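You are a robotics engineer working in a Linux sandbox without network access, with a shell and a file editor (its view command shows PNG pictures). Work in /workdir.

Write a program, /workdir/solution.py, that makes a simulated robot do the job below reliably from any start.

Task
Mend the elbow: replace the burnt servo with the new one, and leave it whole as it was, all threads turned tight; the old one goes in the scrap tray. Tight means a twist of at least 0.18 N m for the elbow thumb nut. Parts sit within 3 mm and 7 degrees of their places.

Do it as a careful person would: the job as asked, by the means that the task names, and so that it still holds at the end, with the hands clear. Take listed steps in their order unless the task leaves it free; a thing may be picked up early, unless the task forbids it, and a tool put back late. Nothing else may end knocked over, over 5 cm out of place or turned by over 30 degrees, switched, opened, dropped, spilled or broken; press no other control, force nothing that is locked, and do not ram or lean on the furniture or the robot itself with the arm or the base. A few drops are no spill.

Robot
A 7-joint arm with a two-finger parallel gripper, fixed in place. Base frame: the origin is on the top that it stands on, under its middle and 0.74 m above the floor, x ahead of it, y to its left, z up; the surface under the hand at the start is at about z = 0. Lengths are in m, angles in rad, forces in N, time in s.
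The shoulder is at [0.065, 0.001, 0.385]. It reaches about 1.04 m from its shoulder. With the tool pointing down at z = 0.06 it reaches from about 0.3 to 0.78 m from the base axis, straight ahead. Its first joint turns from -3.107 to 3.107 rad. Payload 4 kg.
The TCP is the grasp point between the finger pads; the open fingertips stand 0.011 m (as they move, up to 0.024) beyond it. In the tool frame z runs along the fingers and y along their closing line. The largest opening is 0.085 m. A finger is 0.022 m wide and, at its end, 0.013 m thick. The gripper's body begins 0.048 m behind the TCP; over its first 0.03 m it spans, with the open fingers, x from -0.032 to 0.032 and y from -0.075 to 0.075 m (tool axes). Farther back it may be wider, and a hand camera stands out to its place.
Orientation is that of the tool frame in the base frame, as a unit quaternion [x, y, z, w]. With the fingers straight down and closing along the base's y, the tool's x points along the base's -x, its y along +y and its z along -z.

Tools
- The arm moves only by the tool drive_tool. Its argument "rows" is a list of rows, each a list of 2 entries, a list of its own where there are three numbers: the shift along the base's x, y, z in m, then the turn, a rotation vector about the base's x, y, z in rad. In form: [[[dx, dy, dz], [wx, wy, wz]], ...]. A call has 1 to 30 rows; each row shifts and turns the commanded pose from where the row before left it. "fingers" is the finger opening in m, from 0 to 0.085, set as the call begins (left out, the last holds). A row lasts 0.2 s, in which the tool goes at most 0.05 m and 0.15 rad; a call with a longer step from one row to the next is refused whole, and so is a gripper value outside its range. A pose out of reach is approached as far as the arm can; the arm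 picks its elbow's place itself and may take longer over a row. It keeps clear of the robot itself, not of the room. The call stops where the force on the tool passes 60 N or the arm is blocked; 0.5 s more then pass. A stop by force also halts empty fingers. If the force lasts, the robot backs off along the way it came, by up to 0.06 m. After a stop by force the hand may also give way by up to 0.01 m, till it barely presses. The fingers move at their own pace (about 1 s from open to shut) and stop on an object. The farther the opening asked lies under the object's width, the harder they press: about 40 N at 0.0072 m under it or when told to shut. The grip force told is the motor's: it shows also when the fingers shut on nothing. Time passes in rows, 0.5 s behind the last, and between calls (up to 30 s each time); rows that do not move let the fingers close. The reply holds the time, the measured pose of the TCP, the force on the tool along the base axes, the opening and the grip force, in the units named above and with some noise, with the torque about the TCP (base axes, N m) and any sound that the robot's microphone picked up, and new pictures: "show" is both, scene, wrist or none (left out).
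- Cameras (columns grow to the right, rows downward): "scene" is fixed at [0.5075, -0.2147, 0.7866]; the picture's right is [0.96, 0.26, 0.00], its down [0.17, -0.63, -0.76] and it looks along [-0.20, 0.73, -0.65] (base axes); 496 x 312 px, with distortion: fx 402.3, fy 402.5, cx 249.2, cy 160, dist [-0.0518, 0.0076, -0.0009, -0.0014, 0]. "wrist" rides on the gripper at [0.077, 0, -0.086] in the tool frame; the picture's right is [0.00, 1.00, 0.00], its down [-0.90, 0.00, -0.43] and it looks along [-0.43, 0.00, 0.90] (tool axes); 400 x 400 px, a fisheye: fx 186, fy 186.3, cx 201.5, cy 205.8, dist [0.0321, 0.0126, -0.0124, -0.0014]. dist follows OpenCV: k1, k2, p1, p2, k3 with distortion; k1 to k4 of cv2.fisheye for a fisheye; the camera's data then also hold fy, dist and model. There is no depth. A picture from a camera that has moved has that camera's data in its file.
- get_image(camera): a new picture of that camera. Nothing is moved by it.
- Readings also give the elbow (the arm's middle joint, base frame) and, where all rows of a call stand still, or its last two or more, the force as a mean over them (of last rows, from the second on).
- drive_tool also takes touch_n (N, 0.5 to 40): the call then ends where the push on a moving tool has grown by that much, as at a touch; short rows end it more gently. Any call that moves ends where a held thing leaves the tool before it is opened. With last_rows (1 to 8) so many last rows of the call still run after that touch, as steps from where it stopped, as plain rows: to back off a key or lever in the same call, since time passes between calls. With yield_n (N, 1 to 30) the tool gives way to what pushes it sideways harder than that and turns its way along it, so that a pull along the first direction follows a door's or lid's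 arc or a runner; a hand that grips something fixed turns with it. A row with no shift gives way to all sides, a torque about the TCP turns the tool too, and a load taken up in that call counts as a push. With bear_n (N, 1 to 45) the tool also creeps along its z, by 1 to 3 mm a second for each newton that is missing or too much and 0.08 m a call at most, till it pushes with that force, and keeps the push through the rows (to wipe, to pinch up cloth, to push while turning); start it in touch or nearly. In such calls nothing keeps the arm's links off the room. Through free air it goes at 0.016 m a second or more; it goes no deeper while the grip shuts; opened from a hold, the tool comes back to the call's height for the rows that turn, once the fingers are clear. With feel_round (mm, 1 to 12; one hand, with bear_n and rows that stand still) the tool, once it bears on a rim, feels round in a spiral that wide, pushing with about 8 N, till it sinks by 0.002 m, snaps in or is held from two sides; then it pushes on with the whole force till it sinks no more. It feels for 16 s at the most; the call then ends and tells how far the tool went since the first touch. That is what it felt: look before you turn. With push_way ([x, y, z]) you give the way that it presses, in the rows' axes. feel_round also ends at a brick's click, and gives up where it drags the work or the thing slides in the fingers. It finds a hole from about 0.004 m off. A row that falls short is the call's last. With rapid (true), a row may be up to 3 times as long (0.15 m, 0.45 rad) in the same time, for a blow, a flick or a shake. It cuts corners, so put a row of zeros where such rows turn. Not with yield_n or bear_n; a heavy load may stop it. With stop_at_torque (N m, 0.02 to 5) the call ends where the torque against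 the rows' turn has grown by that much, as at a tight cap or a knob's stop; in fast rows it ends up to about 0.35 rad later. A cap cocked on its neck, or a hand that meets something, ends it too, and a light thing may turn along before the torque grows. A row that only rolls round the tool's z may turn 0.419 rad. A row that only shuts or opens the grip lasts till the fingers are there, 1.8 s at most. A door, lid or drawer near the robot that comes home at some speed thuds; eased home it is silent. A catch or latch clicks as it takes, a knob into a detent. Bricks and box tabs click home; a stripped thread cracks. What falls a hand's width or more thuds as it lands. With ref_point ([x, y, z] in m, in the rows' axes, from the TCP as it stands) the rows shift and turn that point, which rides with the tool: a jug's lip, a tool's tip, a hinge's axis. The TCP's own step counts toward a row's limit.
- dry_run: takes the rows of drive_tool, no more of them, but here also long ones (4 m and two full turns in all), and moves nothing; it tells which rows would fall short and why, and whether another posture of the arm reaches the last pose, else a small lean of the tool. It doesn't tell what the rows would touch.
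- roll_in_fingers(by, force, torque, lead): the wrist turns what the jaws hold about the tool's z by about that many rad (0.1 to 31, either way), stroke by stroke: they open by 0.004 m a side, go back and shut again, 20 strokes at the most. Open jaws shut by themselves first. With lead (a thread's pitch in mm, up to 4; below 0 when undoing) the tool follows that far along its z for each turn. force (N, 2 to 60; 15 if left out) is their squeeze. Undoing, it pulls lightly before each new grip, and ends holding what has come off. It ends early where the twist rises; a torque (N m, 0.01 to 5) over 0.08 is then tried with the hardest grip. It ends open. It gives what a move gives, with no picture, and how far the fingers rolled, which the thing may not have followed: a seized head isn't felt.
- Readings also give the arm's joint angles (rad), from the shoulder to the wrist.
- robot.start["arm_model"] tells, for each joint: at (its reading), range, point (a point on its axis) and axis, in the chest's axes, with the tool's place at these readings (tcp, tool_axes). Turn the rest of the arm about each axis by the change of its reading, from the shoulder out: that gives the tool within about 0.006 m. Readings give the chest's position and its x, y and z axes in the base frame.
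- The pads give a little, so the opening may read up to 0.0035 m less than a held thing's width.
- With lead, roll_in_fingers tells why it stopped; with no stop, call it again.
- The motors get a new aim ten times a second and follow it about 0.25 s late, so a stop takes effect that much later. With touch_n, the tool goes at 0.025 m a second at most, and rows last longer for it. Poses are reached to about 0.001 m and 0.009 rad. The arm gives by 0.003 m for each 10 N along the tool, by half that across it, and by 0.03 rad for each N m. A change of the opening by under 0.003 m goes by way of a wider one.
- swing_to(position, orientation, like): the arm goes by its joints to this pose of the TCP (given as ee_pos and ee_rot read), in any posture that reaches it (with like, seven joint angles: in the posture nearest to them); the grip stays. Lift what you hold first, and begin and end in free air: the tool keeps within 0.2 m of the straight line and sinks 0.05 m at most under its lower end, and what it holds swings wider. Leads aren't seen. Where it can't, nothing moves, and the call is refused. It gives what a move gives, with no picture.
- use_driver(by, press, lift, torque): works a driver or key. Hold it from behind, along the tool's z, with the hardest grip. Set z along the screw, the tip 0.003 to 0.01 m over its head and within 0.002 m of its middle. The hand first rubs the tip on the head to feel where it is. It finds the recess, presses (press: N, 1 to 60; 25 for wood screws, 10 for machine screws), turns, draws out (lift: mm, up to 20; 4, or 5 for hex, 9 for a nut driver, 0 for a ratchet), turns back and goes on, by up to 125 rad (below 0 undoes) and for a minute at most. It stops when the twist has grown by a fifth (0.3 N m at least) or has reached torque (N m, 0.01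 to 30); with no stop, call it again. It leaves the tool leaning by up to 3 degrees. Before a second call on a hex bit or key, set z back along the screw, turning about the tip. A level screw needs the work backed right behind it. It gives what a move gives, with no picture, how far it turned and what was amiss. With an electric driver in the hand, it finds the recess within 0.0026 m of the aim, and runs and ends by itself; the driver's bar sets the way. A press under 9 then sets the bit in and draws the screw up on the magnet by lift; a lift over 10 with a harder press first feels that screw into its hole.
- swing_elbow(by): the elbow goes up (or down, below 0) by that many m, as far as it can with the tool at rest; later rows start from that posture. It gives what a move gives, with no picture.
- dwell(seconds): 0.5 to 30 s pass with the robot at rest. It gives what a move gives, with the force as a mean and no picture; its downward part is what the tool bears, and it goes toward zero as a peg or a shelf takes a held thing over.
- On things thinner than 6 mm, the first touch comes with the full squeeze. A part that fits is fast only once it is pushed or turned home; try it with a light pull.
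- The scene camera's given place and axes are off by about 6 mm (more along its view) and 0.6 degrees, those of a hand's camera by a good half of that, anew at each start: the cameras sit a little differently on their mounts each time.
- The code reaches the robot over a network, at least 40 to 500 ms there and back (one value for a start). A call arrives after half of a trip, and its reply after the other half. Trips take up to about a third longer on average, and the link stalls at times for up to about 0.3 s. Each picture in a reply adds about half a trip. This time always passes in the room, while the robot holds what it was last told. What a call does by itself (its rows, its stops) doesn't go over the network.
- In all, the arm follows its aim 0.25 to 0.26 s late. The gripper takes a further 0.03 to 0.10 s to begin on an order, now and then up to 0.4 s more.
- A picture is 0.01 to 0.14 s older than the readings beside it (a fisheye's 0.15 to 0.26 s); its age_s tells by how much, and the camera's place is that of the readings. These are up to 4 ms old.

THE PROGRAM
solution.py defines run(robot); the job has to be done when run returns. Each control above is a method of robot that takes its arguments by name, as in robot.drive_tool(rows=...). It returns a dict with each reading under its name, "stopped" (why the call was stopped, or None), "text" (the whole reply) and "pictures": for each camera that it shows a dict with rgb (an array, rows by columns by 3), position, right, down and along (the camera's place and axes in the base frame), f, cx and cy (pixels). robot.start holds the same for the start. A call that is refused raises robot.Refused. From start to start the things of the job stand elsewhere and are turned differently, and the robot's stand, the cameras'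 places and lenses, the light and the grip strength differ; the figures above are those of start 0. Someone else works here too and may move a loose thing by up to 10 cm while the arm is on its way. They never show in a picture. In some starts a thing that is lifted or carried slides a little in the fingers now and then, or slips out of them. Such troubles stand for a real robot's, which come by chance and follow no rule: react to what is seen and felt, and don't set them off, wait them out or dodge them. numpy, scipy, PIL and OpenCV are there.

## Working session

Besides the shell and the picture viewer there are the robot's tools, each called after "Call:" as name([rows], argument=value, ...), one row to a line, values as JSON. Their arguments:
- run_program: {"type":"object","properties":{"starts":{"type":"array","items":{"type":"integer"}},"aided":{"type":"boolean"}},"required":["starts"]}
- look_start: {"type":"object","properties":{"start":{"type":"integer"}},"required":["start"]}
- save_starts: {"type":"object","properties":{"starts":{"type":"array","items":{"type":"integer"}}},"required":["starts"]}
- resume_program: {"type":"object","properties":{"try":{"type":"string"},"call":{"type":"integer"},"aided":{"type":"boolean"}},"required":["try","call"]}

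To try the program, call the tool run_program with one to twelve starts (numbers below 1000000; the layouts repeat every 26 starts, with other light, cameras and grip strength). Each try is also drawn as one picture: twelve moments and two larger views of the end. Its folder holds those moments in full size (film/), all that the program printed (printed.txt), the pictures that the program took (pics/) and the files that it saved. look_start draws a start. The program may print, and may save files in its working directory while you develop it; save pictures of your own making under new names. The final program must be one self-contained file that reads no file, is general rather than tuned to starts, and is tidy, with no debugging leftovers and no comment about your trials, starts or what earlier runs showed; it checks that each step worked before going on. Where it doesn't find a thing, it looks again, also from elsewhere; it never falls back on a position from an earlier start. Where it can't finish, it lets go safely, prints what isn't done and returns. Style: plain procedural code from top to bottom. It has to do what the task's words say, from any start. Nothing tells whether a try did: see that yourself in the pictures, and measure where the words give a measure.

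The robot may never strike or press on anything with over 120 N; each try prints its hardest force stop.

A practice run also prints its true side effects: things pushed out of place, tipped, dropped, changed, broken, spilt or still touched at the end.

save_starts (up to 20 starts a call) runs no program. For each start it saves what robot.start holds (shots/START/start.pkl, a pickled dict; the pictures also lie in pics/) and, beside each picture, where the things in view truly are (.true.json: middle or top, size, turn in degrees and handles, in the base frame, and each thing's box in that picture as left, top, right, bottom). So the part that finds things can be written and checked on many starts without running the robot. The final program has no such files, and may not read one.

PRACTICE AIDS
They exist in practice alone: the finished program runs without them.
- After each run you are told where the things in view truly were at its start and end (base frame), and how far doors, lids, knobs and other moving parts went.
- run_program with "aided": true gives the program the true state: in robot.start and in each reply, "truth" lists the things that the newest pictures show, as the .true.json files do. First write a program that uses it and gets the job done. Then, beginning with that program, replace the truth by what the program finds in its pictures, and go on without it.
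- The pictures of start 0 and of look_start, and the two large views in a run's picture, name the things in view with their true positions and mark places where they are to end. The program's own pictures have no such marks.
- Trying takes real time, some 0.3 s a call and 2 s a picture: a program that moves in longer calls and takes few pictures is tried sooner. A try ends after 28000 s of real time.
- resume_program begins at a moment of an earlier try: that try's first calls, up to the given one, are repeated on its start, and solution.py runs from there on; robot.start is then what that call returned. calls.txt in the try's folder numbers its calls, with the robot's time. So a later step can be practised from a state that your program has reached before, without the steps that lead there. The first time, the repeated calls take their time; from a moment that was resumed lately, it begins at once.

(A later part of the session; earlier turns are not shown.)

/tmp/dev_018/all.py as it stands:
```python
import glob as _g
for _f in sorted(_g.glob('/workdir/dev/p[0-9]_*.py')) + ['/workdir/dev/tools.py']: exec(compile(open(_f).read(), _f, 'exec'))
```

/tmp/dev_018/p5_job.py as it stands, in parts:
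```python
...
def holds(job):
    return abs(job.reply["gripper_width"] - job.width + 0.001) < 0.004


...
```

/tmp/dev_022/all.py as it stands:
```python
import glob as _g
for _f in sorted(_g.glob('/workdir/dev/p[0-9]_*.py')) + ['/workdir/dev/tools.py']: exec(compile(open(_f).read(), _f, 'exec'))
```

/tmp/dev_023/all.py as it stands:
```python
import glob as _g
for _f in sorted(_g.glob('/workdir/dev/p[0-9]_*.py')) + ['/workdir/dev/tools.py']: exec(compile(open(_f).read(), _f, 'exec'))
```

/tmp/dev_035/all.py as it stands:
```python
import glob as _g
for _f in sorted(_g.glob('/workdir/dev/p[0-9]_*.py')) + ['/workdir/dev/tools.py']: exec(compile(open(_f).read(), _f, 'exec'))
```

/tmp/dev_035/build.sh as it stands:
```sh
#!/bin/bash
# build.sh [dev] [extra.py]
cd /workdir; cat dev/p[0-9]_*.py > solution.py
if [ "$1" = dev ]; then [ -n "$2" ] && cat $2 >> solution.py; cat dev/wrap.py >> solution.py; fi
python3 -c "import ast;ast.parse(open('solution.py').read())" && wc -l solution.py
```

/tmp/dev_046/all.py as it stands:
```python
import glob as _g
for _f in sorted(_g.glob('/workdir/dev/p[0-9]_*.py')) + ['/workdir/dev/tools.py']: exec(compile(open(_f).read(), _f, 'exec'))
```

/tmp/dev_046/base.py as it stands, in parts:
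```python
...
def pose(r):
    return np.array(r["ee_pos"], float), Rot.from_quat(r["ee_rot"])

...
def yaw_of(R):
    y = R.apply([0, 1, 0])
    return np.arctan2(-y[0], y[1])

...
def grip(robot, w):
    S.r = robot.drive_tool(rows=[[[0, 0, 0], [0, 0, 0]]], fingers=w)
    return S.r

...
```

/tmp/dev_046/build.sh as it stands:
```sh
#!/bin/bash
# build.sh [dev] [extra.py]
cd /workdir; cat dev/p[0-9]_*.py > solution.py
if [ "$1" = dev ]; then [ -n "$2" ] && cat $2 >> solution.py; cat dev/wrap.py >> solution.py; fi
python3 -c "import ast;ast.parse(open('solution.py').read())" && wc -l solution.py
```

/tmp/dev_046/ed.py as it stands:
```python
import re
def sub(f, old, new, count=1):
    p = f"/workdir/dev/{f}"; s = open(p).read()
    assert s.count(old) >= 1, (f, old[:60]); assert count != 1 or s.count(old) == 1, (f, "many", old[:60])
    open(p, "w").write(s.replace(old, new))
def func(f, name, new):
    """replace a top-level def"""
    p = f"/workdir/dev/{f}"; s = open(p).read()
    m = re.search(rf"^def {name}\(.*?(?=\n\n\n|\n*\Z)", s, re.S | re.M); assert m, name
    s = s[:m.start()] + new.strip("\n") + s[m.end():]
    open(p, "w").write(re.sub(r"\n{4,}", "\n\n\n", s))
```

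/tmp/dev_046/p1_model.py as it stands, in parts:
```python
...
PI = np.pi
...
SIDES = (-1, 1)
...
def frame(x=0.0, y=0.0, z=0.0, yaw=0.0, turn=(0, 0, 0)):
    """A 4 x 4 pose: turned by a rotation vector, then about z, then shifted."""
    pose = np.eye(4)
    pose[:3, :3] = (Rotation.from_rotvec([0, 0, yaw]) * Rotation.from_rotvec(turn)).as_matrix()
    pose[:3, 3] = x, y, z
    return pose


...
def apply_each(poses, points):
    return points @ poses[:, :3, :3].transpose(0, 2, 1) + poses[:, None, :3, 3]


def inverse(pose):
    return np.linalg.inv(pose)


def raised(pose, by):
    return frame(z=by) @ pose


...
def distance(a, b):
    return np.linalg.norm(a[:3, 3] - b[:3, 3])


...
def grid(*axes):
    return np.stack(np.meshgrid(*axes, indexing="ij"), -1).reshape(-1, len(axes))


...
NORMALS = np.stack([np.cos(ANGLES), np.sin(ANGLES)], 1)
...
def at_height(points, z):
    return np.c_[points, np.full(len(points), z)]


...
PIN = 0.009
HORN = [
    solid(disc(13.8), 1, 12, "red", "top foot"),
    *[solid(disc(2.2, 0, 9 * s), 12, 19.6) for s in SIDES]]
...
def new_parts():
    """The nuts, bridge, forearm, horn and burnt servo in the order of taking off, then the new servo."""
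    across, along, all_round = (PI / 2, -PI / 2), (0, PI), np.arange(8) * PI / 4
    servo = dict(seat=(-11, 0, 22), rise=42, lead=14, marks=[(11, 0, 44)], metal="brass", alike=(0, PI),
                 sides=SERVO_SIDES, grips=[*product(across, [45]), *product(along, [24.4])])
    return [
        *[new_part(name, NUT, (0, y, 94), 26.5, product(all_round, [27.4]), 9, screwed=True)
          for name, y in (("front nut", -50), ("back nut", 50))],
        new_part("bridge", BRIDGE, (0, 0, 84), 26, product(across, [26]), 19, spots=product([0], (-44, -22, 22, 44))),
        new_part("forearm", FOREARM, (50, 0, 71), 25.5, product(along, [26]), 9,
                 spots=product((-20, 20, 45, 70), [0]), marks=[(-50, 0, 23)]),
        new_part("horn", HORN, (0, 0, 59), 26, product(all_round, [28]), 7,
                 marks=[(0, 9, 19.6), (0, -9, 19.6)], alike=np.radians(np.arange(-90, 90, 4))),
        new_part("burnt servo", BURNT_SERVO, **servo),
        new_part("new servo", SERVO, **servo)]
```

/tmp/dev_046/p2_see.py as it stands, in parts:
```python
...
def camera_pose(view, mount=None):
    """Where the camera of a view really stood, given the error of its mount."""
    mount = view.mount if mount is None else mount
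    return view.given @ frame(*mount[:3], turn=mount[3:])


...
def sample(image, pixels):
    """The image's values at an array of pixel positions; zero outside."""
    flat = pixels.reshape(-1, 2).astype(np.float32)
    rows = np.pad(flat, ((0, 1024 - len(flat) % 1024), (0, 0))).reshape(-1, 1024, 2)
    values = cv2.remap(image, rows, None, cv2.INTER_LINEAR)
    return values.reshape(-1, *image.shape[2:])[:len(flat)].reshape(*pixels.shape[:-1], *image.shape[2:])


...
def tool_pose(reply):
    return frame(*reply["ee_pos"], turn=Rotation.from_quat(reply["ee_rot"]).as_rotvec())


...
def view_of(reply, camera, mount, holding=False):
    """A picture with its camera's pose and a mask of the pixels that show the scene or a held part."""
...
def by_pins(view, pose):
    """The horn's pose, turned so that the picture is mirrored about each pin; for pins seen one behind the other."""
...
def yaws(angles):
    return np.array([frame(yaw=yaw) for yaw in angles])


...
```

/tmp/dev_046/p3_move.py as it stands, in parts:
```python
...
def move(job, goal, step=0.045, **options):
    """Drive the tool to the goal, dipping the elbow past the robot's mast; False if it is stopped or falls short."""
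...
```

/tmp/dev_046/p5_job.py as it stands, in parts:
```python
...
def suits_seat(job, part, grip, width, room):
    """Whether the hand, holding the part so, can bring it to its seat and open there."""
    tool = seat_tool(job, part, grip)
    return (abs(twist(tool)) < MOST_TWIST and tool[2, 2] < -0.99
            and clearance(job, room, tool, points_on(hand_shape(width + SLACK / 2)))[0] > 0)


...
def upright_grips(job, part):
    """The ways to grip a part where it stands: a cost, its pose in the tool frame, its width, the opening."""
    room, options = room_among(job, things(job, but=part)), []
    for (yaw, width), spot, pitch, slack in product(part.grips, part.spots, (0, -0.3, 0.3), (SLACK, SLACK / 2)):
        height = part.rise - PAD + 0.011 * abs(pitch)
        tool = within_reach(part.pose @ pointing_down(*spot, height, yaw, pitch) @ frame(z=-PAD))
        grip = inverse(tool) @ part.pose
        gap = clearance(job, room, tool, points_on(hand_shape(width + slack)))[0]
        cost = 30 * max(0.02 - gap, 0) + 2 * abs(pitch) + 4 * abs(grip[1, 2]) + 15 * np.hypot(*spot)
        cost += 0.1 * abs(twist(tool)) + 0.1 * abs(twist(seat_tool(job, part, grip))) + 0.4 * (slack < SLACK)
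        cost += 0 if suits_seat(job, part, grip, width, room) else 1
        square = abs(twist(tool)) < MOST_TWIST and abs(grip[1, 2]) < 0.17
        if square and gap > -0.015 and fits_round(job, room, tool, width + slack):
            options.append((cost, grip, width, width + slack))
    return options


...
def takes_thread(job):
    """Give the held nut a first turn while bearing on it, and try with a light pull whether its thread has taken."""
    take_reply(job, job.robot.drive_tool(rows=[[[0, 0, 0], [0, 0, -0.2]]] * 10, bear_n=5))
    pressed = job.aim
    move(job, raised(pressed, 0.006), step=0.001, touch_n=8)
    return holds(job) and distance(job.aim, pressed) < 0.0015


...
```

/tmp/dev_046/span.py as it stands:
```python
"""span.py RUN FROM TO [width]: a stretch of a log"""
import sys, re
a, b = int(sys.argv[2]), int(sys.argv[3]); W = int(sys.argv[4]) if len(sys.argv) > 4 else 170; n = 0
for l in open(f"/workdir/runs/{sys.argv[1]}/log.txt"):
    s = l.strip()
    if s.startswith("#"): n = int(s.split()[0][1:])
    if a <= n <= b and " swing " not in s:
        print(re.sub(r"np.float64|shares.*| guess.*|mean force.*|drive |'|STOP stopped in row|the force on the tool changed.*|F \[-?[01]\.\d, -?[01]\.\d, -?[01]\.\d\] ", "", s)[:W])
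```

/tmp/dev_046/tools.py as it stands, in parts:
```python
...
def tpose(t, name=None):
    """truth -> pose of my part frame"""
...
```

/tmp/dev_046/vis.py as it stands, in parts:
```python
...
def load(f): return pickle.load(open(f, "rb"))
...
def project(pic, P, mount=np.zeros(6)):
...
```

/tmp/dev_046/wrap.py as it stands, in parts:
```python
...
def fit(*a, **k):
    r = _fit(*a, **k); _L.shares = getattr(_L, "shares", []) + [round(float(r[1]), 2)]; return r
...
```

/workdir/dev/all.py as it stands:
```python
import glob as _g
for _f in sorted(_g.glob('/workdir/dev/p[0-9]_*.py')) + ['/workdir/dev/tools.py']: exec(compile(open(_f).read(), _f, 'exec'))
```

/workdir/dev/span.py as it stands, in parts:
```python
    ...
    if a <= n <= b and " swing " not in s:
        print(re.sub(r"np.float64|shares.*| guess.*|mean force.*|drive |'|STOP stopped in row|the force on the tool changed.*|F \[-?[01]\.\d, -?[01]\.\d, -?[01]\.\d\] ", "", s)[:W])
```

View /workdir/pics/t.png

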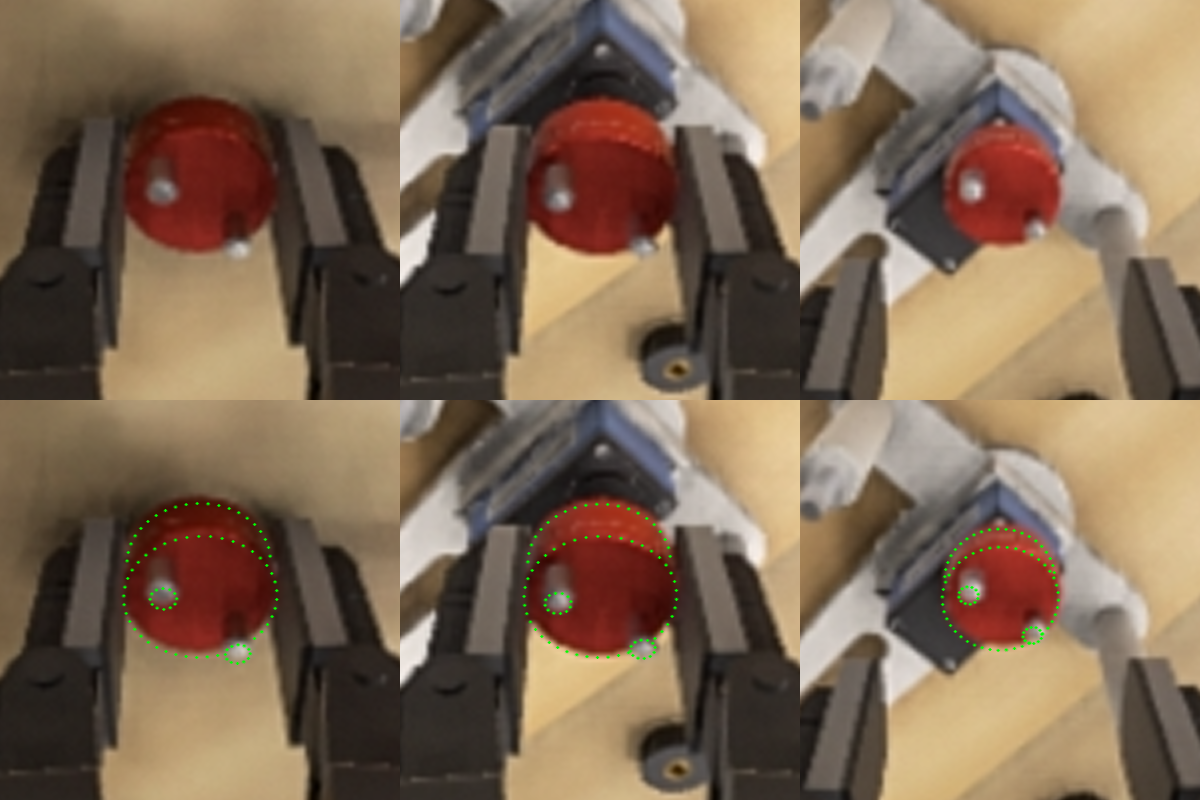

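```bash
cd /workdir; sed -n 1,201p dev/p2_see.py
```

```text
# ---------------------------------------------------------------- pictures

def camera_pose(view, mount=None):
    """Where the camera of a view really stood, given the error of its mount."""
    mount = view.mount if mount is None else mount
    return view.given @ frame(*mount[:3], turn=mount[3:])


def project(view, points, mount=None):
    camera = camera_pose(view, mount)
    x, y, z = np.moveaxis((points - camera[:3, 3]) @ camera[:3, :3], -1, 0)
    lens, k = view.lens, view.lens["dist"]
    if lens["model"] == "fisheye":
        radius = np.hypot(x, y) + 1e-12
        angle = np.minimum(np.arctan2(radius, z), 1.3)
        s = angle * angle
        scale = angle * (1 + s * (k[0] + s * (k[1] + s * (k[2] + s * k[3])))) / radius
        u, v = x * scale, y * scale
    else:
        x, y = x / np.maximum(z, 1e-3), y / np.maximum(z, 1e-3)
        s = np.minimum(x * x + y * y, 2)
        scale = 1 + s * (k[0] + s * (k[1] + s * k[4]))
        u = x * scale + 2 * k[2] * x * y + k[3] * (s + 2 * x * x)
        v = y * scale + 2 * k[3] * x * y + k[2] * (s + 2 * y * y)
    return np.stack([lens["f"] * u + lens["cx"], lens["fy"] * v + lens["cy"]], -1)


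def sample(image, pixels):
    """The image's values at an array of pixel positions; zero outside."""
    flat = pixels.reshape(-1, 2).astype(np.float32)
    rows = np.pad(flat, ((0, 1024 - len(flat) % 1024), (0, 0))).reshape(-1, 1024, 2)
    values = cv2.remap(image, rows, None, cv2.INTER_LINEAR)
    return values.reshape(-1, *image.shape[2:])[:len(flat)].reshape(*pixels.shape[:-1], *image.shape[2:])


def paint(mask, view, points, value):
    """Fill the outline that a convex heap of points has in the picture."""
    hull = cv2.convexHull(np.round(project(view, points)).astype(np.int32))
    cv2.fillConvexPoly(mask, hull, value)


def tool_pose(reply):
    return frame(*reply["ee_pos"], turn=Rotation.from_quat(reply["ee_rot"]).as_rotvec())


def ramp(value, low, high):
    return np.clip((value - low) / (high - low), 0, 1)


def colours_of(view):
    """For each colour of the job, how much each pixel has it. Colours are judged against the bench's wood."""
    red, green, blue = np.moveaxis(np.log(view.rgb + 8), -1, 0)
    tone = np.stack([red - green, blue - green, green], -1)
    tan = (view.clear > 0) & (green > 3.8) & (abs(red - green - 0.17) < 0.17) & (abs(blue - green + 0.45) < 0.27)
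    wood = np.median(tone[tan], 0) if tan.sum() > 500 else [0.15, -0.3, 5.1]
    warm, cool, light = np.moveaxis(tone - wood, -1, 0).astype(np.float32)
    neutral = ramp(cool - warm, 0.15, 0.3)
    bluish = ramp(cool - warm, 0.55, 0.7)
    pink = ramp(warm, 0, 0.07) * ramp(cool, 0.14, 0.21) * ramp(light, -0.15, 0)
    ruddy = np.maximum(ramp(warm + cool, 0.33, 0.5) * ramp(warm, 0.15, 0.3), pink)
    brown = ramp(abs(warm - 0.14), 0.22, 0.17) * ramp(light, -0.12, -0.3) * ramp(warm + cool, 0.06, 0.12)
    black = ramp(light, -0.8, -1.05) * ramp(warm, 0.2, 0.1)
    dark = np.max([ramp(cool, 0.05, 0.17) * ramp(light, 0, -0.25) * (1 - ruddy), black, bluish], 0)
    return {
        "wood": ramp(np.hypot(warm / 0.1, cool / 0.17), 1.2, 0.8) * ramp(light, -1.3, -0.9),
        "white": neutral * ramp(light, -0.4, -0.1),
        "grey": neutral * ramp(light, -1.2, -0.8) * ramp(light, 0.35, 0.15),
        "dark": dark,
        "blue": bluish,
        "scorched": np.maximum(dark - bluish, brown),
        "steel": neutral,
        "brass": ramp(cool, -0.05, -0.18) * ramp(warm, 0.17, 0.1),
        "orange": ramp(warm, 0.08, 0.16) * ramp(warm - cool, 0, 0.1) * (1 - ruddy),
        "red": ruddy}


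def view_of(reply, camera, mount, holding=False):
    """A picture with its camera's pose and a mask of the pixels that show the scene or a held part."""
    lens = reply["pictures"][camera]
    view = SimpleNamespace(lens=lens, mount=mount, given=np.eye(4), tool=tool_pose(reply))
    view.given[:3] = np.array([lens["right"], lens["down"], lens["along"], lens["position"]]).T
    view.rgb = cv2.GaussianBlur(lens["rgb"].astype(np.float32), (0, 0), 0.6)
    view.clear = np.ones(view.rgb.shape[:2], np.float32)
    if lens["model"] == "fisheye":
        rows, columns = np.indices(view.clear.shape)
        view.clear[np.hypot(columns - lens["cx"], rows - lens["cy"]) > 1.1 * lens["f"]] = 0
        view.clear[rows > lens["cy"] + 0.63 * lens["f"]] = 0
        for piece in hand_shape(reply["gripper_width"])[:6]:
            paint(view.clear, view, apply(view.tool, rims_of(piece)), 0)
        view.clear = cv2.erode(view.clear, np.ones((5, 5)))
        if holding:
            half = reply["gripper_width"] / 2 - 0.001
            paint(view.clear, view, apply(view.tool, grid([0.011], [-half, half], [-0.018, 0.03])), 1)
    view.colours = colours_of(view)
    return view


def hidden(points, eye, things):
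    """Which points the eye can't see because one of the things (shape, pose) is in the way."""
    result = np.zeros(len(points), bool)
    for shape, pose in things:
        back = inverse(pose)
        start = apply(back, points)
        ray = apply(back, eye) - start
        for piece in shape:
            if piece.z1 == piece.z0:
                continue
            depth = np.c_[piece.reach - start[:, :2] @ NORMALS.T, piece.z1 - start[:, 2], start[:, 2] - piece.z0]
            rate = np.c_[ray[:, :2] @ NORMALS.T, ray[:, 2], -ray[:, 2]] + 1e-12
            crossing = (depth - 0.0003) / rate
            enters = np.max(np.where(rate < 0, crossing, 0), 1)
            leaves = np.min(np.where(rate > 0, crossing, 1), 1)
            result |= np.maximum(enters, 0) < leaves
    return result


def edges_of(shape):
    """Points along the shape's edges, and the edges' directions there."""
    points, ways = [], []
    for piece in shape:
        keep = np.ones(len(piece.outline), bool)
        for other in shape:
            if other is not piece and (other.z0, other.z1) == (piece.z0, piece.z1) and other.z1 > other.z0:
                keep &= depth_in(other, piece.outline) < 0.0003
        for rim, z in (("top", piece.z1), ("foot", piece.z0)):
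            if rim in piece.rims:
                points.append(at_height(piece.outline[keep], z))
                ways.append(at_height(piece.normals[keep, ::-1] * [-1, 1], 0))
        for z in np.arange(piece.z0 + 0.001, piece.z1, 0.002) if "corners" in piece.rims else []:
            points.append(at_height(piece.corners, z))
            ways.append(np.tile(UP, (len(piece.corners), 1)))
    return np.vstack(points), np.vstack(ways)


def match_edges(view, points, ways, mount, radius):
    """For each model edge point: the nearby picture edge, its normal and its contrast."""
    pixels = project(view, points, mount)
    along = project(view, points + 0.0005 * ways, mount) - pixels
    along /= np.linalg.norm(along, axis=1, keepdims=True) + 1e-12
    across = along[:, ::-1] * [1, -1]
    offsets = np.arange(-radius - 1, radius + 1.01, 0.5)
    line = pixels[:, None] + offsets[:, None] * across[:, None]
    profile = sum(sample(view.rgb, line + step * along[:, None]) for step in (-1, 0, 1)) / 3
    slope = np.linalg.norm(profile[:, 2:] - profile[:, :-2], axis=2)
    before, middle, after = slope[:, :-2], slope[:, 1:-1], slope[:, 2:]
    peaks = np.where((middle >= before) & (middle > after), middle, 0)
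    best = np.argmax(np.sqrt(peaks) * np.exp(-0.5 * (offsets[2:-2] / radius) ** 2), 1)
    each = np.arange(len(points))
    a, b, c = before[each, best], middle[each, best], after[each, best]
    offset = offsets[2:-2][best] + 0.25 * np.clip((a - c) / (a - 2 * b + c - 1e-9), -1, 1)
    return pixels + offset[:, None] * across, across, peaks[each, best]


def fit(views, shape, pose, leeway, axes=None, others=(), radii=(4, 3, 2, 1.5, 1.5)):
    """Move the shape till its edges lie on those in the pictures.

    leeway is how far it may plausibly be off along and about the axes (its own, if none are given);
    six more figures let the camera's mount vary too. Returns the pose, the share of its visible
    edges that were found, and the mount's error.
    """
    points, ways = edges_of(shape)
    axes = pose if axes is None else axes
    scale = np.pad(leeway, (0, 12 - len(leeway)))
    free = np.flatnonzero(scale)

    def state(x):
        change = np.zeros(12)
        change[free] = x * scale[free]
        return axes @ frame(*change[:3], turn=change[3:6]) @ inverse(axes) @ pose, views[0].mount + change[6:]

    def misfit(x):
        now, mount = state(x)
        return np.concatenate([np.sum((project(view, apply(now, points[seen]), mount) - target) * across, 1)
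                               for view, seen, target, across, _ in matches])

    x = np.zeros(len(free))
    for span in radii:
        now, mount = state(x)
        world, matches = apply(now, points), []
        for view in views:
            seen = sample(view.clear, project(view, world, mount)) > 0.99
            seen &= ~hidden(world, camera_pose(view, mount)[:3, 3], [(shape, now), *others])
            if seen.any():
                found = match_edges(view, world[seen], ways[seen] @ now[:3, :3].T, mount, span)
                matches.append((view, seen, *found))
        if sum(match[1].sum() for match in matches) < 12:
            return pose, 0.0, views[0].mount
        contrast = np.concatenate([match[4] for match in matches])
        error = misfit(x)
        slopes = np.array([(misfit(x + 0.01 * step) - error) / 0.01 for step in np.eye(len(x))]).T
        change = np.zeros(len(x))
        for _ in range(6):
            weight = np.minimum(contrast / 25, 1) ** 2 / (1 + ((error + slopes @ change) / (0.25 * span)) ** 2)
            change = -np.linalg.solve(slopes.T * weight @ slopes + np.eye(len(x)), slopes.T * weight @ error + x)
        x += change
    found = (np.abs(misfit(x)) < 0.7) & (contrast > 6)
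    return state(x)[0], found.mean(), state(x)[1]
```

```bash
cd /workdir; cat > /tmp/h2.py <<'E'
exec(open('dev/all.py').read())
from multiprocessing import Pool
def collect(d):
    out=[]
    for f in sorted(glob.glob(d+'/c*.pkl')):
        try: r=load(f)
        except Exception: continue
        st=r.get('_state'); t=[t for t in r.get('truth',[]) if 'horn' in t['name']]
        if not st or not t or st['jig'] is None or t[0]['tilt']>2: continue
        T=tpose(t[0]); tool=tool_pose(r)
        if np.linalg.norm((T[:3,3]-tool[:3,3])[:2])>0.01 or tool[2,3]-T[2,3]>0.095: continue
        if st['poses']['forearm'] is not None and distance(st['poses']['forearm'],st['jig']@frame(.05,0,.071))<0.01: continue
        P=st['poses']['horn']
        out.append((f,T,st['held']=='horn'))
    return out
if __name__=='__main__':
    ds=glob.glob('runs/046_*')+glob.glob('runs/035_*')+glob.glob('runs/033_*')+glob.glob('runs/023_*')
    with Pool(6) as p: L=sum(p.map(collect,ds),[])
    pickle.dump(L,open('/tmp/horns.pkl','wb')); print(len(L))
E
nproc; OMP_NUM_THREADS=1 python3 /tmp/h2.py
```

```text
2
477
```

```bash
cd /workdir; cat > /tmp/h3.py <<'E'
exec(open('dev/all.py').read())
L=load('/tmp/horns.pkl')
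def by_tips(view, pose):
    """template: steel at the pins, red round them"""
    best=[]
    turns=np.radians(np.arange(-20,20.1,1))
    ring=np.vstack([at_height(r*NORMALS[::2,],0) for r in (0.0007,0.0015)])
    eye=camera_pose(view)[:3,3]
    light=view.rgb[...,2]
    sh=grid(np.arange(-.002,.0021,.0004),np.arange(-.002,.0021,.0004),[0])
    sc=np.zeros((len(turns),len(sh)))
    for s in SIDES:
        tips=apply_each(pose@yaws(turns),np.array([[0,PIN*s,0.0196]]))
        P=tips[:,:,None]+sh[None,:,None]+ring[None,None]
        sc+=np.log(sample(light,project(view,P))+20).mean(2)
    i,j=np.unravel_index(sc.argmax(),sc.shape)
    return pose@frame(yaw=turns[i])
R=[]
for f,T,held in L:
    r=load(f); st=r['_state']; v=view_of(r,'wrist',st['mount'],holding=held)
    g=inverse(v.tool)@T
    d=np.degrees(np.arccos(abs(g[0,1])))  # 0: pins in line
    row=[d,held,(v.tool[2,3]-T[2,3])*1000]
    # position by fit, with true yaw
    P,_,_=fit([v],HORN,T,[0.002,0.002,0.001,0,0,0])
    for dl in (0,0.17,-0.17):
        Q=P@frame(yaw=dl)
        F,_,_=fit([v],HORN,Q,[0.0005,0.001,0.002,0.01,0.01,0.05]); B=by_pins(v,F); C=by_tips(v,F)
        row+=[np.degrees(yaw_of(inverse(T)@X)) for X in (B,C)]
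    R.append(row)
R=np.array(R); np.save('/tmp/hR.npy',R)
for lo,hi in ((0,20),(20,70),(70,91)):
  for near in (1,0):
    m=(R[:,0]>=lo)&(R[:,0]<hi)&((R[:,2]<40)==near)
    if m.sum(): print(lo,hi,'near' if near else 'far',m.sum(),'rms now/tips (0,+10,-10):',np.sqrt((R[m,3:]**2).mean(0)).round(1),'max',abs(R[m,3:]).max(0).round(0))
E
time OMP_NUM_THREADS=1 python3 /tmp/h3.py
```

```text
0 20 near 6 rms now/tips (0,+10,-10): [0.5 0.7 0.4 0.7 2.7 0.6] max [1. 1. 1. 1. 6. 1.]
0 20 far 4 rms now/tips (0,+10,-10): [0.3 0.5 0.3 0.5 0.5 0.4] max [0. 1. 0. 1. 1. 1.]
20 70 near 281 rms now/tips (0,+10,-10): [0.5 5.8 8.3 3.6 8.4 5.8] max [ 1. 21. 10. 13. 11. 23.]
20 70 far 186 rms now/tips (0,+10,-10): [0.5 1.1 7.7 1.  7.8 1.1] max [ 1.  3. 10.  3.  9.  3.]
real	2m3.460s
user	2m4.319s
sys	0m2.203s
```

```bash
cd /workdir; python3 - <<'E'
exec(open('/workdir/dev/ed.py').read())
sub('p5_job.py','''    move(job, raised(pressed, 0.006), step=0.001, touch_n=8)
    return holds(job) and distance(job.aim, pressed) < 0.0015''','''    move(job, raised(pressed, 0.01), step=0.001, touch_n=8)
    return holds(job) and distance(tool_pose(job.reply), pressed) < 0.002''')
sub('p5_job.py','''        cost += 0 if suits_seat(job, part, grip, width, room) else 1
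''','''        cost += 0 if suits_seat(job, part, grip, width, room) else 1
        cost += 0.5 * (part.shape is HORN and abs(grip[0, 1]) < 0.9)
''')
sub('p5_job.py','''    """The ways to grip a part where it stands: a cost, its pose in the tool frame, its width, the opening."""''',
'''    """The ways to grip a part where it stands: a cost, its pose in the tool frame, its width, the opening.

    The horn is best held with its pins one behind the other, as the camera then sees exactly how it is turned.
    """''')
sub('p1_model.py','''HORN, (0, 0, 59), 26, product(all_round, [28]), 7,''','''HORN, (0, 0, 59), 26, product(all_round + PI / 2, [28]), 7,''')
E
grep -h "bear_n': 5" -A1 runs/046_*/log.txt runs/035_*/log.txt | grep -v "^--" | sed -E "s/ t[0-9]+ drive//; s/q1 [-0-9.]+ //; s/stopped in row/row/; s/: the force.*//" | cut -c1-150 | head -60
```

```text
    #249 10 {'bear_n': 5} (0.3 -47.8 125.3 y65.9 t0.5) F [-3.0, 2.3, 2.9] w27.7 q7 -1.51 el 0.69  
    #250 7 {'touch_n': 8} (0.2 -47.8 125.4 y65.5 t0.4) F [-1.4, 2.1, -0.6] w27.7 q7 -1.51 el 0.69 STOP row 6
    #277 10 {'bear_n': 5} (-0.1 51.3 127.2 y80.9 t0.7) F [-1.5, 0.9, 3.6] w26.8 q7 -1.64 el 0.69  
    #278 7 {'touch_n': 8} (-0.0 51.2 127.2 y80.5 t0.6) F [0.0, 0.6, 0.3] w26.8 q7 -1.65 el 0.69 STOP row 7
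    #253 10 {'bear_n': 5} (0.0 -50.7 126.7 y35.4 t0.7) F [-3.1, -1.8, 5.1] w27.7 q7 -1.52 el 0.66  
    #254 7 {'touch_n': 8} (-0.1 -50.6 126.8 y35.4 t0.4) F [-0.9, -1.0, -0.6] w27.7 q7 -1.52 el 0.66 STOP row 7
    #281 10 {'bear_n': 5} (1.4 50.7 125.7 y50.3 t0.4) F [1.5, 0.5, 2.1] w27.7 q7 -1.45 el 0.68  
    #282 7 {'touch_n': 8} (1.4 50.7 125.7 y50.3 t0.4) F [3.7, 2.8, -1.3] w27.7 q7 -1.45 el 0.68 STOP row 7
    #252 10 {'bear_n': 5} (1.7 -48.2 126.1 y65.6 t0.6) F [3.4, 1.9, 3.6] w27.5 q7 -1.45 el 0.68  
    #253 7 {'touch_n': 8} (1.8 -48.2 126.1 y65.6 t0.7) F [2.4, 2.3, -0.8] w27.5 q7 -1.45 el 0.68 STOP row 5
    #280 10 {'bear_n': 5} (0.0 49.5 126.8 y80.9 t0.4) F [1.8, -4.7, 6.3] w27.7 q7 -1.67 el 0.69  
    #281 7 {'touch_n': 8} (-0.1 49.6 126.8 y80.5 t0.6) F [0.3, -2.8, 0.6] w27.7 q7 -1.67 el 0.69 STOP row 7
    #265 10 {'bear_n': 5} (0.4 -49.5 126.6 y36.1 t0.5) F [0.7, 1.9, 5.3] w27.6 q7 -1.48 el 0.66  
    #266 7 {'touch_n': 8} (0.4 -49.5 126.7 y35.6 t0.3) F [0.9, 2.7, 0.3] w27.6 q7 -1.48 el 0.66 STOP row 7
    #293 10 {'bear_n': 5} (1.4 48.5 128.4 y50.2 t0.5) F [0.2, -1.5, 5.8] w27.8 q7 -1.46 el 0.69  
    #294 7 {'touch_n': 8} (0.3 49.6 131.5 y50.3 t0.6) F [0.3, -0.9, 0.2] w27.8 q7 -1.47 el 0.69  
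    #301 10 {'bear_n': 5} (3.0 49.2 128.4 y50.3 t0.1) F [0.3, -0.6, 5.3] w27.8 q7 -1.46 el 0.69  
    #302 7 {'touch_n': 8} (1.6 49.9 132.2 y50.2 t0.0) F [-0.4, -0.4, -0.1] w27.8 q7 -1.47 el 0.69  
    #309 10 {'bear_n': 5} (-0.2 50.1 125.9 y50.6 t0.1) F [0.9, -1.5, 5.8] w27.8 q7 -1.45 el 0.69  
    #310 7 {'touch_n': 8} (-0.2 50.1 125.9 y50.6 t0.1) F [1.2, -0.8, 0.9] w27.8 q7 -1.45 el 0.68 STOP row 7
    #269 10 {'bear_n': 5} (-0.1 -49.9 127.0 y34.6 t0.7) F [1.9, 0.1, 3.8] w27.8 q7 -1.45 el 0.66  
    #270 7 {'touch_n': 8} (-0.1 -49.8 127.1 y34.6 t0.7) F [1.2, -0.9, -0.1] w27.8 q7 -1.45 el 0.66 STOP row 7
    #297 10 {'bear_n': 5} (0.1 50.4 125.8 y50.1 t0.3) F [0.7, 0.2, 4.7] w27.7 q7 -1.44 el 0.69  
    #298 7 {'touch_n': 8} (0.1 50.4 125.8 y50.1 t0.3) F [0.7, 0.8, -1.4] w27.7 q7 -1.44 el 0.69 STOP row 7
    #326 10 {'bear_n': 5} (-0.8 -49.9 125.2 y20.1 t1.2) F [-0.1, 1.9, 5.1] w26.9 q7 -1.70 el 0.63  
    #327 7 {'touch_n': 8} (-0.8 -49.8 125.2 y20.1 t1.1) F [-0.5, 0.4, -0.1] w26.9 q7 -1.70 el 0.63 STOP row 7
    #354 10 {'bear_n': 5} (-2.7 49.4 126.5 y35.2 t0.3) F [-4.4, 2.6, 4.3] w26.7 q7 -1.39 el 0.65  
    #355 7 {'touch_n': 8} (-2.6 49.4 126.5 y35.2 t0.4) F [-0.6, 0.5, -0.8] w26.7 q7 -1.39 el 0.65 STOP row 7
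    #574 10 {'bear_n': 5} (-0.8 -50.8 125.3 y65.2 t0.7) F [-2.2, -3.7, 6.6] w27.6 q7 -1.53 el 0.69  
    #575 7 {'touch_n': 8} (-0.8 -50.8 125.3 y65.2 t0.7) F [-3.2, -1.1, -1.8] w27.6 q7 -1.53 el 0.69 STOP row 7
    #602 10 {'bear_n': 5} (-1.1 47.4 125.3 y80.0 t0.5) F [-0.8, -8.7, 5.5] w27.9 q7 -1.64 el 0.69  
    #603 7 {'touch_n': 8} (-1.1 47.4 125.3 y79.8 t0.5) F [0.3, -0.3, 0.2] w27.9 q7 -1.64 el 0.69 STOP row 7
    #250 10 {'bear_n': 5} (1.4 -49.4 124.1 y35.7 t0.6) F [0.6, 3.0, 5.0] w27.7 q7 -1.52 el 0.67  
    #251 6 {'touch_n': 8} (1.3 -49.4 124.1 y35.7 t0.7) F [2.0, 2.2, -1.5] w27.7 q7 -1.52 el 0.67 STOP row 6
    #278 10 {'bear_n': 5} (1.3 50.3 124.0 y49.9 t0.5) F [1.0, 1.2, 4.6] w27.6 q7 -1.41 el 0.68  
    #279 7 {'touch_n': 8} (1.3 50.3 124.0 y49.8 t0.5) F [0.4, 0.7, 0.3] w27.6 q7 -1.41 el 0.68 STOP row 7
    #273 10 {'bear_n': 5} (0.2 -50.1 126.9 y64.9 t0.2) F [0.0, 0.8, 2.9] w27.4 q7 -1.74 el 0.70  
    #274 7 {'touch_n': 8} (0.2 -50.1 126.9 y64.9 t0.3) F [-0.2, 0.6, 1.6] w27.4 q7 -1.74 el 0.70 STOP row 7
    #302 10 {'bear_n': 5} (0.3 48.6 126.4 y80.8 t0.3) F [2.4, -2.6, 3.6] w26.7 q7 -1.66 el 0.69  
    #303 7 {'touch_n': 8} (0.3 48.6 126.4 y80.6 t0.3) F [2.3, -2.4, -0.2] w26.7 q7 -1.67 el 0.69 STOP row 7
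    #248 10 {'bear_n': 5} (-0.7 -49.6 123.6 y-114.9 t0.7) F [-1.6, 0.0, 5.0] w26.2 q7 -2.02 el 0.48  
    #249 6 {'touch_n': 8} (-0.7 -49.6 123.6 y-114.7 t0.5) F [2.0, -0.9, -3.4] w26.2 q7 -2.02 el 0.48  
    #256 10 {'bear_n': 5} (-0.9 -49.5 123.4 y-154.6 t0.9) F [-1.6, 0.4, 6.3] w26.1 q7 -2.70 el 0.49  
    #257 6 {'touch_n': 8} (-0.8 -49.5 123.4 y-155.1 t0.9) F [4.2, 1.5, -3.8] w26.1 q7 -2.70 el 0.49  
    #264 10 {'bear_n': 5} (-1.0 -49.4 123.3 y-169.6 t0.6) F [-0.4, -1.6, 5.4] w26.4 q7 -2.96 el 0.48  
    #265 6 {'touch_n': 8} (-1.0 -49.4 123.3 y-169.5 t0.6) F [1.5, 0.8, -3.6] w26.4 q7 -2.96 el 0.48  
    #272 10 {'bear_n': 5} (9.7 -49.9 118.0 y176.7 t1.4) F [-25.1, 1.2, 3.1] w26.2 q7 -3.07 el 0.46  out of reach, approached as far as the arm can: ro
    #273 7 {'touch_n': 8} (9.7 -49.9 118.1 y176.6 t1.3) F [0.2, -0.3, 0.1] w26.2 q7 -3.07 el 0.45 STOP row 2
    #301 10 {'bear_n': 5} (-0.3 51.9 128.4 y-114.5 t0.4) F [-6.2, 1.5, 5.5] w27.1 q7 -1.90 el 0.47  
    #302 7 {'touch_n': 8} (-0.3 51.9 128.4 y-114.6 t0.5) F [-6.1, 0.2, 1.7] w27.1 q7 -1.90 el 0.47 STOP row 3
    #250 10 {'bear_n': 5} (2.1 -50.1 126.8 y20.6 t0.7) F [2.7, -0.7, 4.9] w27.5 q7 -1.49 el 0.66  
    #251 7 {'touch_n': 8} (2.1 -50.1 126.9 y20.7 t0.6) F [2.7, -0.2, -0.5] w27.5 q7 -1.49 el 0.66 STOP row 7
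    #278 10 {'bear_n': 5} (1.2 49.8 126.1 y35.2 t0.2) F [-0.7, -1.9, 4.1] w27.5 q7 -1.33 el 0.69  
    #279 7 {'touch_n': 8} (1.2 49.8 126.1 y35.2 t0.2) F [0.3, -1.1, -0.5] w27.5 q7 -1.33 el 0.69 STOP row 7
    #295 10 {'bear_n': 5} (0.3 -49.4 126.3 y65.1 t0.9) F [-1.5, -0.5, 5.0] w27.0 q7 -1.11 el 0.67  
    #296 7 {'touch_n': 8} (0.4 -49.4 126.3 y65.1 t0.8) F [-0.8, -1.9, -1.4] w27.0 q7 -1.11 el 0.67 STOP row 7
    #323 10 {'bear_n': 5} (-0.3 50.7 126.2 y65.7 t0.1) F [-3.2, -3.5, 4.0] w26.7 q7 -1.61 el 0.69  
    #324 7 {'touch_n': 8} (-0.4 50.6 126.2 y65.6 t0.1) F [-1.1, 0.4, -1.1] w26.6 q7 -1.61 el 0.69 STOP row 7
    #305 10 {'bear_n': 5} (-0.3 -49.8 125.7 y50.6 t0.3) F [-1.5, -1.7, 5.9] w27.6 q7 -1.27 el 0.70  
    #306 7 {'touch_n': 8} (-0.3 -49.8 125.7 y50.6 t0.4) F [-0.1, 0.1, 0.1] w27.6 q7 -1.27 el 0.70 STOP row 7
```

```bash
cd /workdir; python3 - <<'E'
exec(open('/workdir/dev/ed.py').read())
sub('p5_job.py','''    move(job, raised(pressed, 0.01), step=0.001, touch_n=8)
''','''    for force in (5, 7):
        move(job, raised(pressed, 0.01), step=0.001, touch_n=force)
''')
E
dev/build.sh dev; python3 dev/span.py 046_start219 155 310 175 | grep -v " dry \|{show\|fingers" | grep "^[<>]" | cut -c1-150 | head -70
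```

```text
1782 solution.py
< sight_tray True (379.8 39.1 0.0 y6.2 t0.0) [0.57, 0.57]
< confirm burnt servo False (379.7 37.4 4.0 y6.3 t0.0) TRUE (371.3 35.7 4.2 y6.3 t0.0) tilt 0 
< search burnt servo False (379.7 37.4 4.0 y6.3 t0.0) TRUE (371.3 35.7 4.2 y6.3 t0.0) tilt 0 
> put_on new servo
> grasp new servo
< confirm new servo False (-128.6 102.3 -0.0 y-107.1 t0.0) TRUE (-39.9 110.8 -0.0 y-115.7 t0.0) tilt 0 
< search new servo True (-38.6 110.7 0.0 y-115.8 t0.0) TRUE (-39.9 110.8 -0.0 y-115.7 t0.0) tilt 0 
< grasp False grip [ 0. -0. 42.] [-0.  0.] (-131.3 103.3 120.1 y-106.7 t0.1)  
> grasp new servo
< confirm new servo True (-38.5 111.0 0.0 y-115.4 t0.0) TRUE (-39.9 110.8 -0.0 y-115.7 t0.0) tilt 0 
< confirm new servo True (-38.4 111.3 0.0 y-116.1 t0.0) TRUE (-39.9 110.8 -0.0 y-115.7 t0.0) tilt 0 
< confirm new servo True (-38.5 111.1 0.0 y-115.8 t0.0) TRUE (-39.9 110.8 -0.0 y-115.7 t0.0) tilt 0 
< grasp True grip [ 0.1 -1.  41.7] [0.1 0.2] (-36.8 110.7 0.1 y-116.4 t0.2)  
> insert new servo
< insert False (-36.8 110.7 0.1 y-116.4 t0.2)
> put_down new servo
< free_spot new servo (210.0 80.0 0.0 y-116.5 t0.0)
< watch True grip [ 0.  -0.9 42. ] [0.1 0.2] (210.6 80.4 26.0 y-116.3 t0.4) TRUE (209.8 80.2 26.1 y-115.7 t0.0) tilt 0 
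< confirm new servo True (209.7 81.5 -0.0 y-115.8 t0.0) TRUE (209.1 80.9 0.1 y-115.7 t0.0) tilt 0 
> grasp new servo
< confirm new servo True (209.5 81.3 -0.0 y-115.9 t0.0) TRUE (209.1 80.9 0.1 y-115.7 t0.0) tilt 0 
< confirm new servo True (209.3 81.5 0.0 y-115.9 t0.0) TRUE (209.1 80.9 0.1 y-115.7 t0.0) tilt 0 
< confirm new servo True (209.3 81.5 -0.0 y-115.9 t0.0) TRUE (209.1 80.9 0.1 y-115.7 t0.0) tilt 0 
< grasp True grip [-0.3 -0.6 41.7] [ 0.3 -0. ] (209.6 82.5 -0.3 y-116.4 t0.3)  
> insert new servo
< insert False (208.1 84.9 101.4 y-116.3 t0.3)
> put_down new servo
> note_loss new servo
> find new servo
< glimpse new servo (130.0 100.0 12.2 y44.0 t90.0)
> look_round new servo
< pose_from new servo (140.9 114.7 12.9 y127.3 t88.4) tilt 92 TRUE (127.0 96.1 12.1 y-44.7 t0.0) tilt 90 [[1.94, 91.62]]
< find new servo None (140.9 114.7 12.9 y127.3 t88.4) TRUE (127.0 96.1 12.1 y-44.7 t0.0) tilt 90 
> grasp new servo
< confirm new servo True (140.9 114.7 13.8 y142.5 t86.9) TRUE (127.0 96.1 12.1 y-44.7 t0.0) tilt 90 
< confirm new servo True (140.8 114.6 13.6 y142.4 t87.5) TRUE (127.0 96.1 12.1 y-44.7 t0.0) tilt 90 
< confirm new servo True (140.9 114.7 13.8 y146.7 t87.2) TRUE (127.0 96.1 12.1 y-44.7 t0.0) tilt 90 
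> put_down new servo
< free_spot new servo None
< free_spot new servo (245.9 116.8 7.0 y53.1 t39.8)
> find new servo
< glimpse new servo (268.6 105.8 22.4 y-42.4 t90.0)
> look_round new servo
< pose_from new servo (252.2 113.9 13.1 y-130.1 t89.0) tilt 91 TRUE (268.4 99.6 12.1 y-44.7 t0.0) tilt 90 [[2.13, 91.0]]
< find new servo None (252.2 113.9 13.1 y-130.1 t89.0) TRUE (268.4 99.6 12.1 y-44.7 t0.0) tilt 90 
< grasp False grip [15.2 -0.3 25.5] [-55.1   0.3] (255.4 51.8 106.8 y167.6 t74.2)  
> grasp new servo
< confirm new servo True (252.5 113.7 12.6 y-9.4 t89.8) TRUE (268.4 99.6 12.1 y-44.7 t0.0) tilt 90 
< confirm new servo True (252.0 113.9 11.7 y48.8 t88.4) TRUE (268.4 99.6 12.1 y-44.7 t0.0) tilt 90 
< confirm new servo True (252.3 113.8 11.9 y41.3 t88.3) TRUE (268.4 99.6 12.1 y-44.7 t0.0) tilt 90 
> put_down new servo
< free_spot new servo None
< free_spot new servo (227.9 99.6 10.3 y52.8 t60.5)
> find new servo
< glimpse new servo (245.0 100.0 22.4 y-40.1 t90.0)
> look_round new servo
< pose_from new servo (224.1 105.4 13.0 y-122.9 t89.4) tilt 91 TRUE (240.9 91.6 12.1 y-44.7 t0.0) tilt 90 [[2.09, 90.69]]
< find new servo None (224.1 105.4 13.0 y-122.9 t89.4) TRUE (240.9 91.6 12.1 y-44.7 t0.0) tilt 90 
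< grasp False grip [-17.1   1.3  13.4] [57.1  0.4] (238.4 78.0 119.2 y157.9 t85.1)  
> grasp new servo
< confirm new servo True (224.2 105.3 12.9 y-43.6 t89.9) TRUE (240.9 91.6 12.1 y-44.7 t0.0) tilt 90 
< confirm new servo True (223.8 105.6 12.0 y25.7 t88.9) TRUE (240.9 91.6 12.1 y-44.7 t0.0) tilt 90 
< confirm new servo True (224.0 105.3 12.2 y20.7 t88.8) TRUE (240.9 91.6 12.1 y-44.7 t0.0) tilt 90 
> put_down new servo
< free_spot new servo (115.8 -150.4 4.8 y84.7 t26.4)
> find new servo
< glimpse new servo (110.0 -150.0 16.7 y82.1 t0.0)
> look_round new servo
< pose_from new servo (109.3 -148.9 -1.0 y86.4 t0.0) tilt 0 TRUE (109.1 -149.4 0.2 y86.3 t0.0) tilt 0 [[1.98, 1.18]]
< find new servo None (109.3 -148.9 -1.0 y86.4 t0.0) TRUE (109.1 -149.4 0.2 y86.3 t0.0) tilt 0 
```

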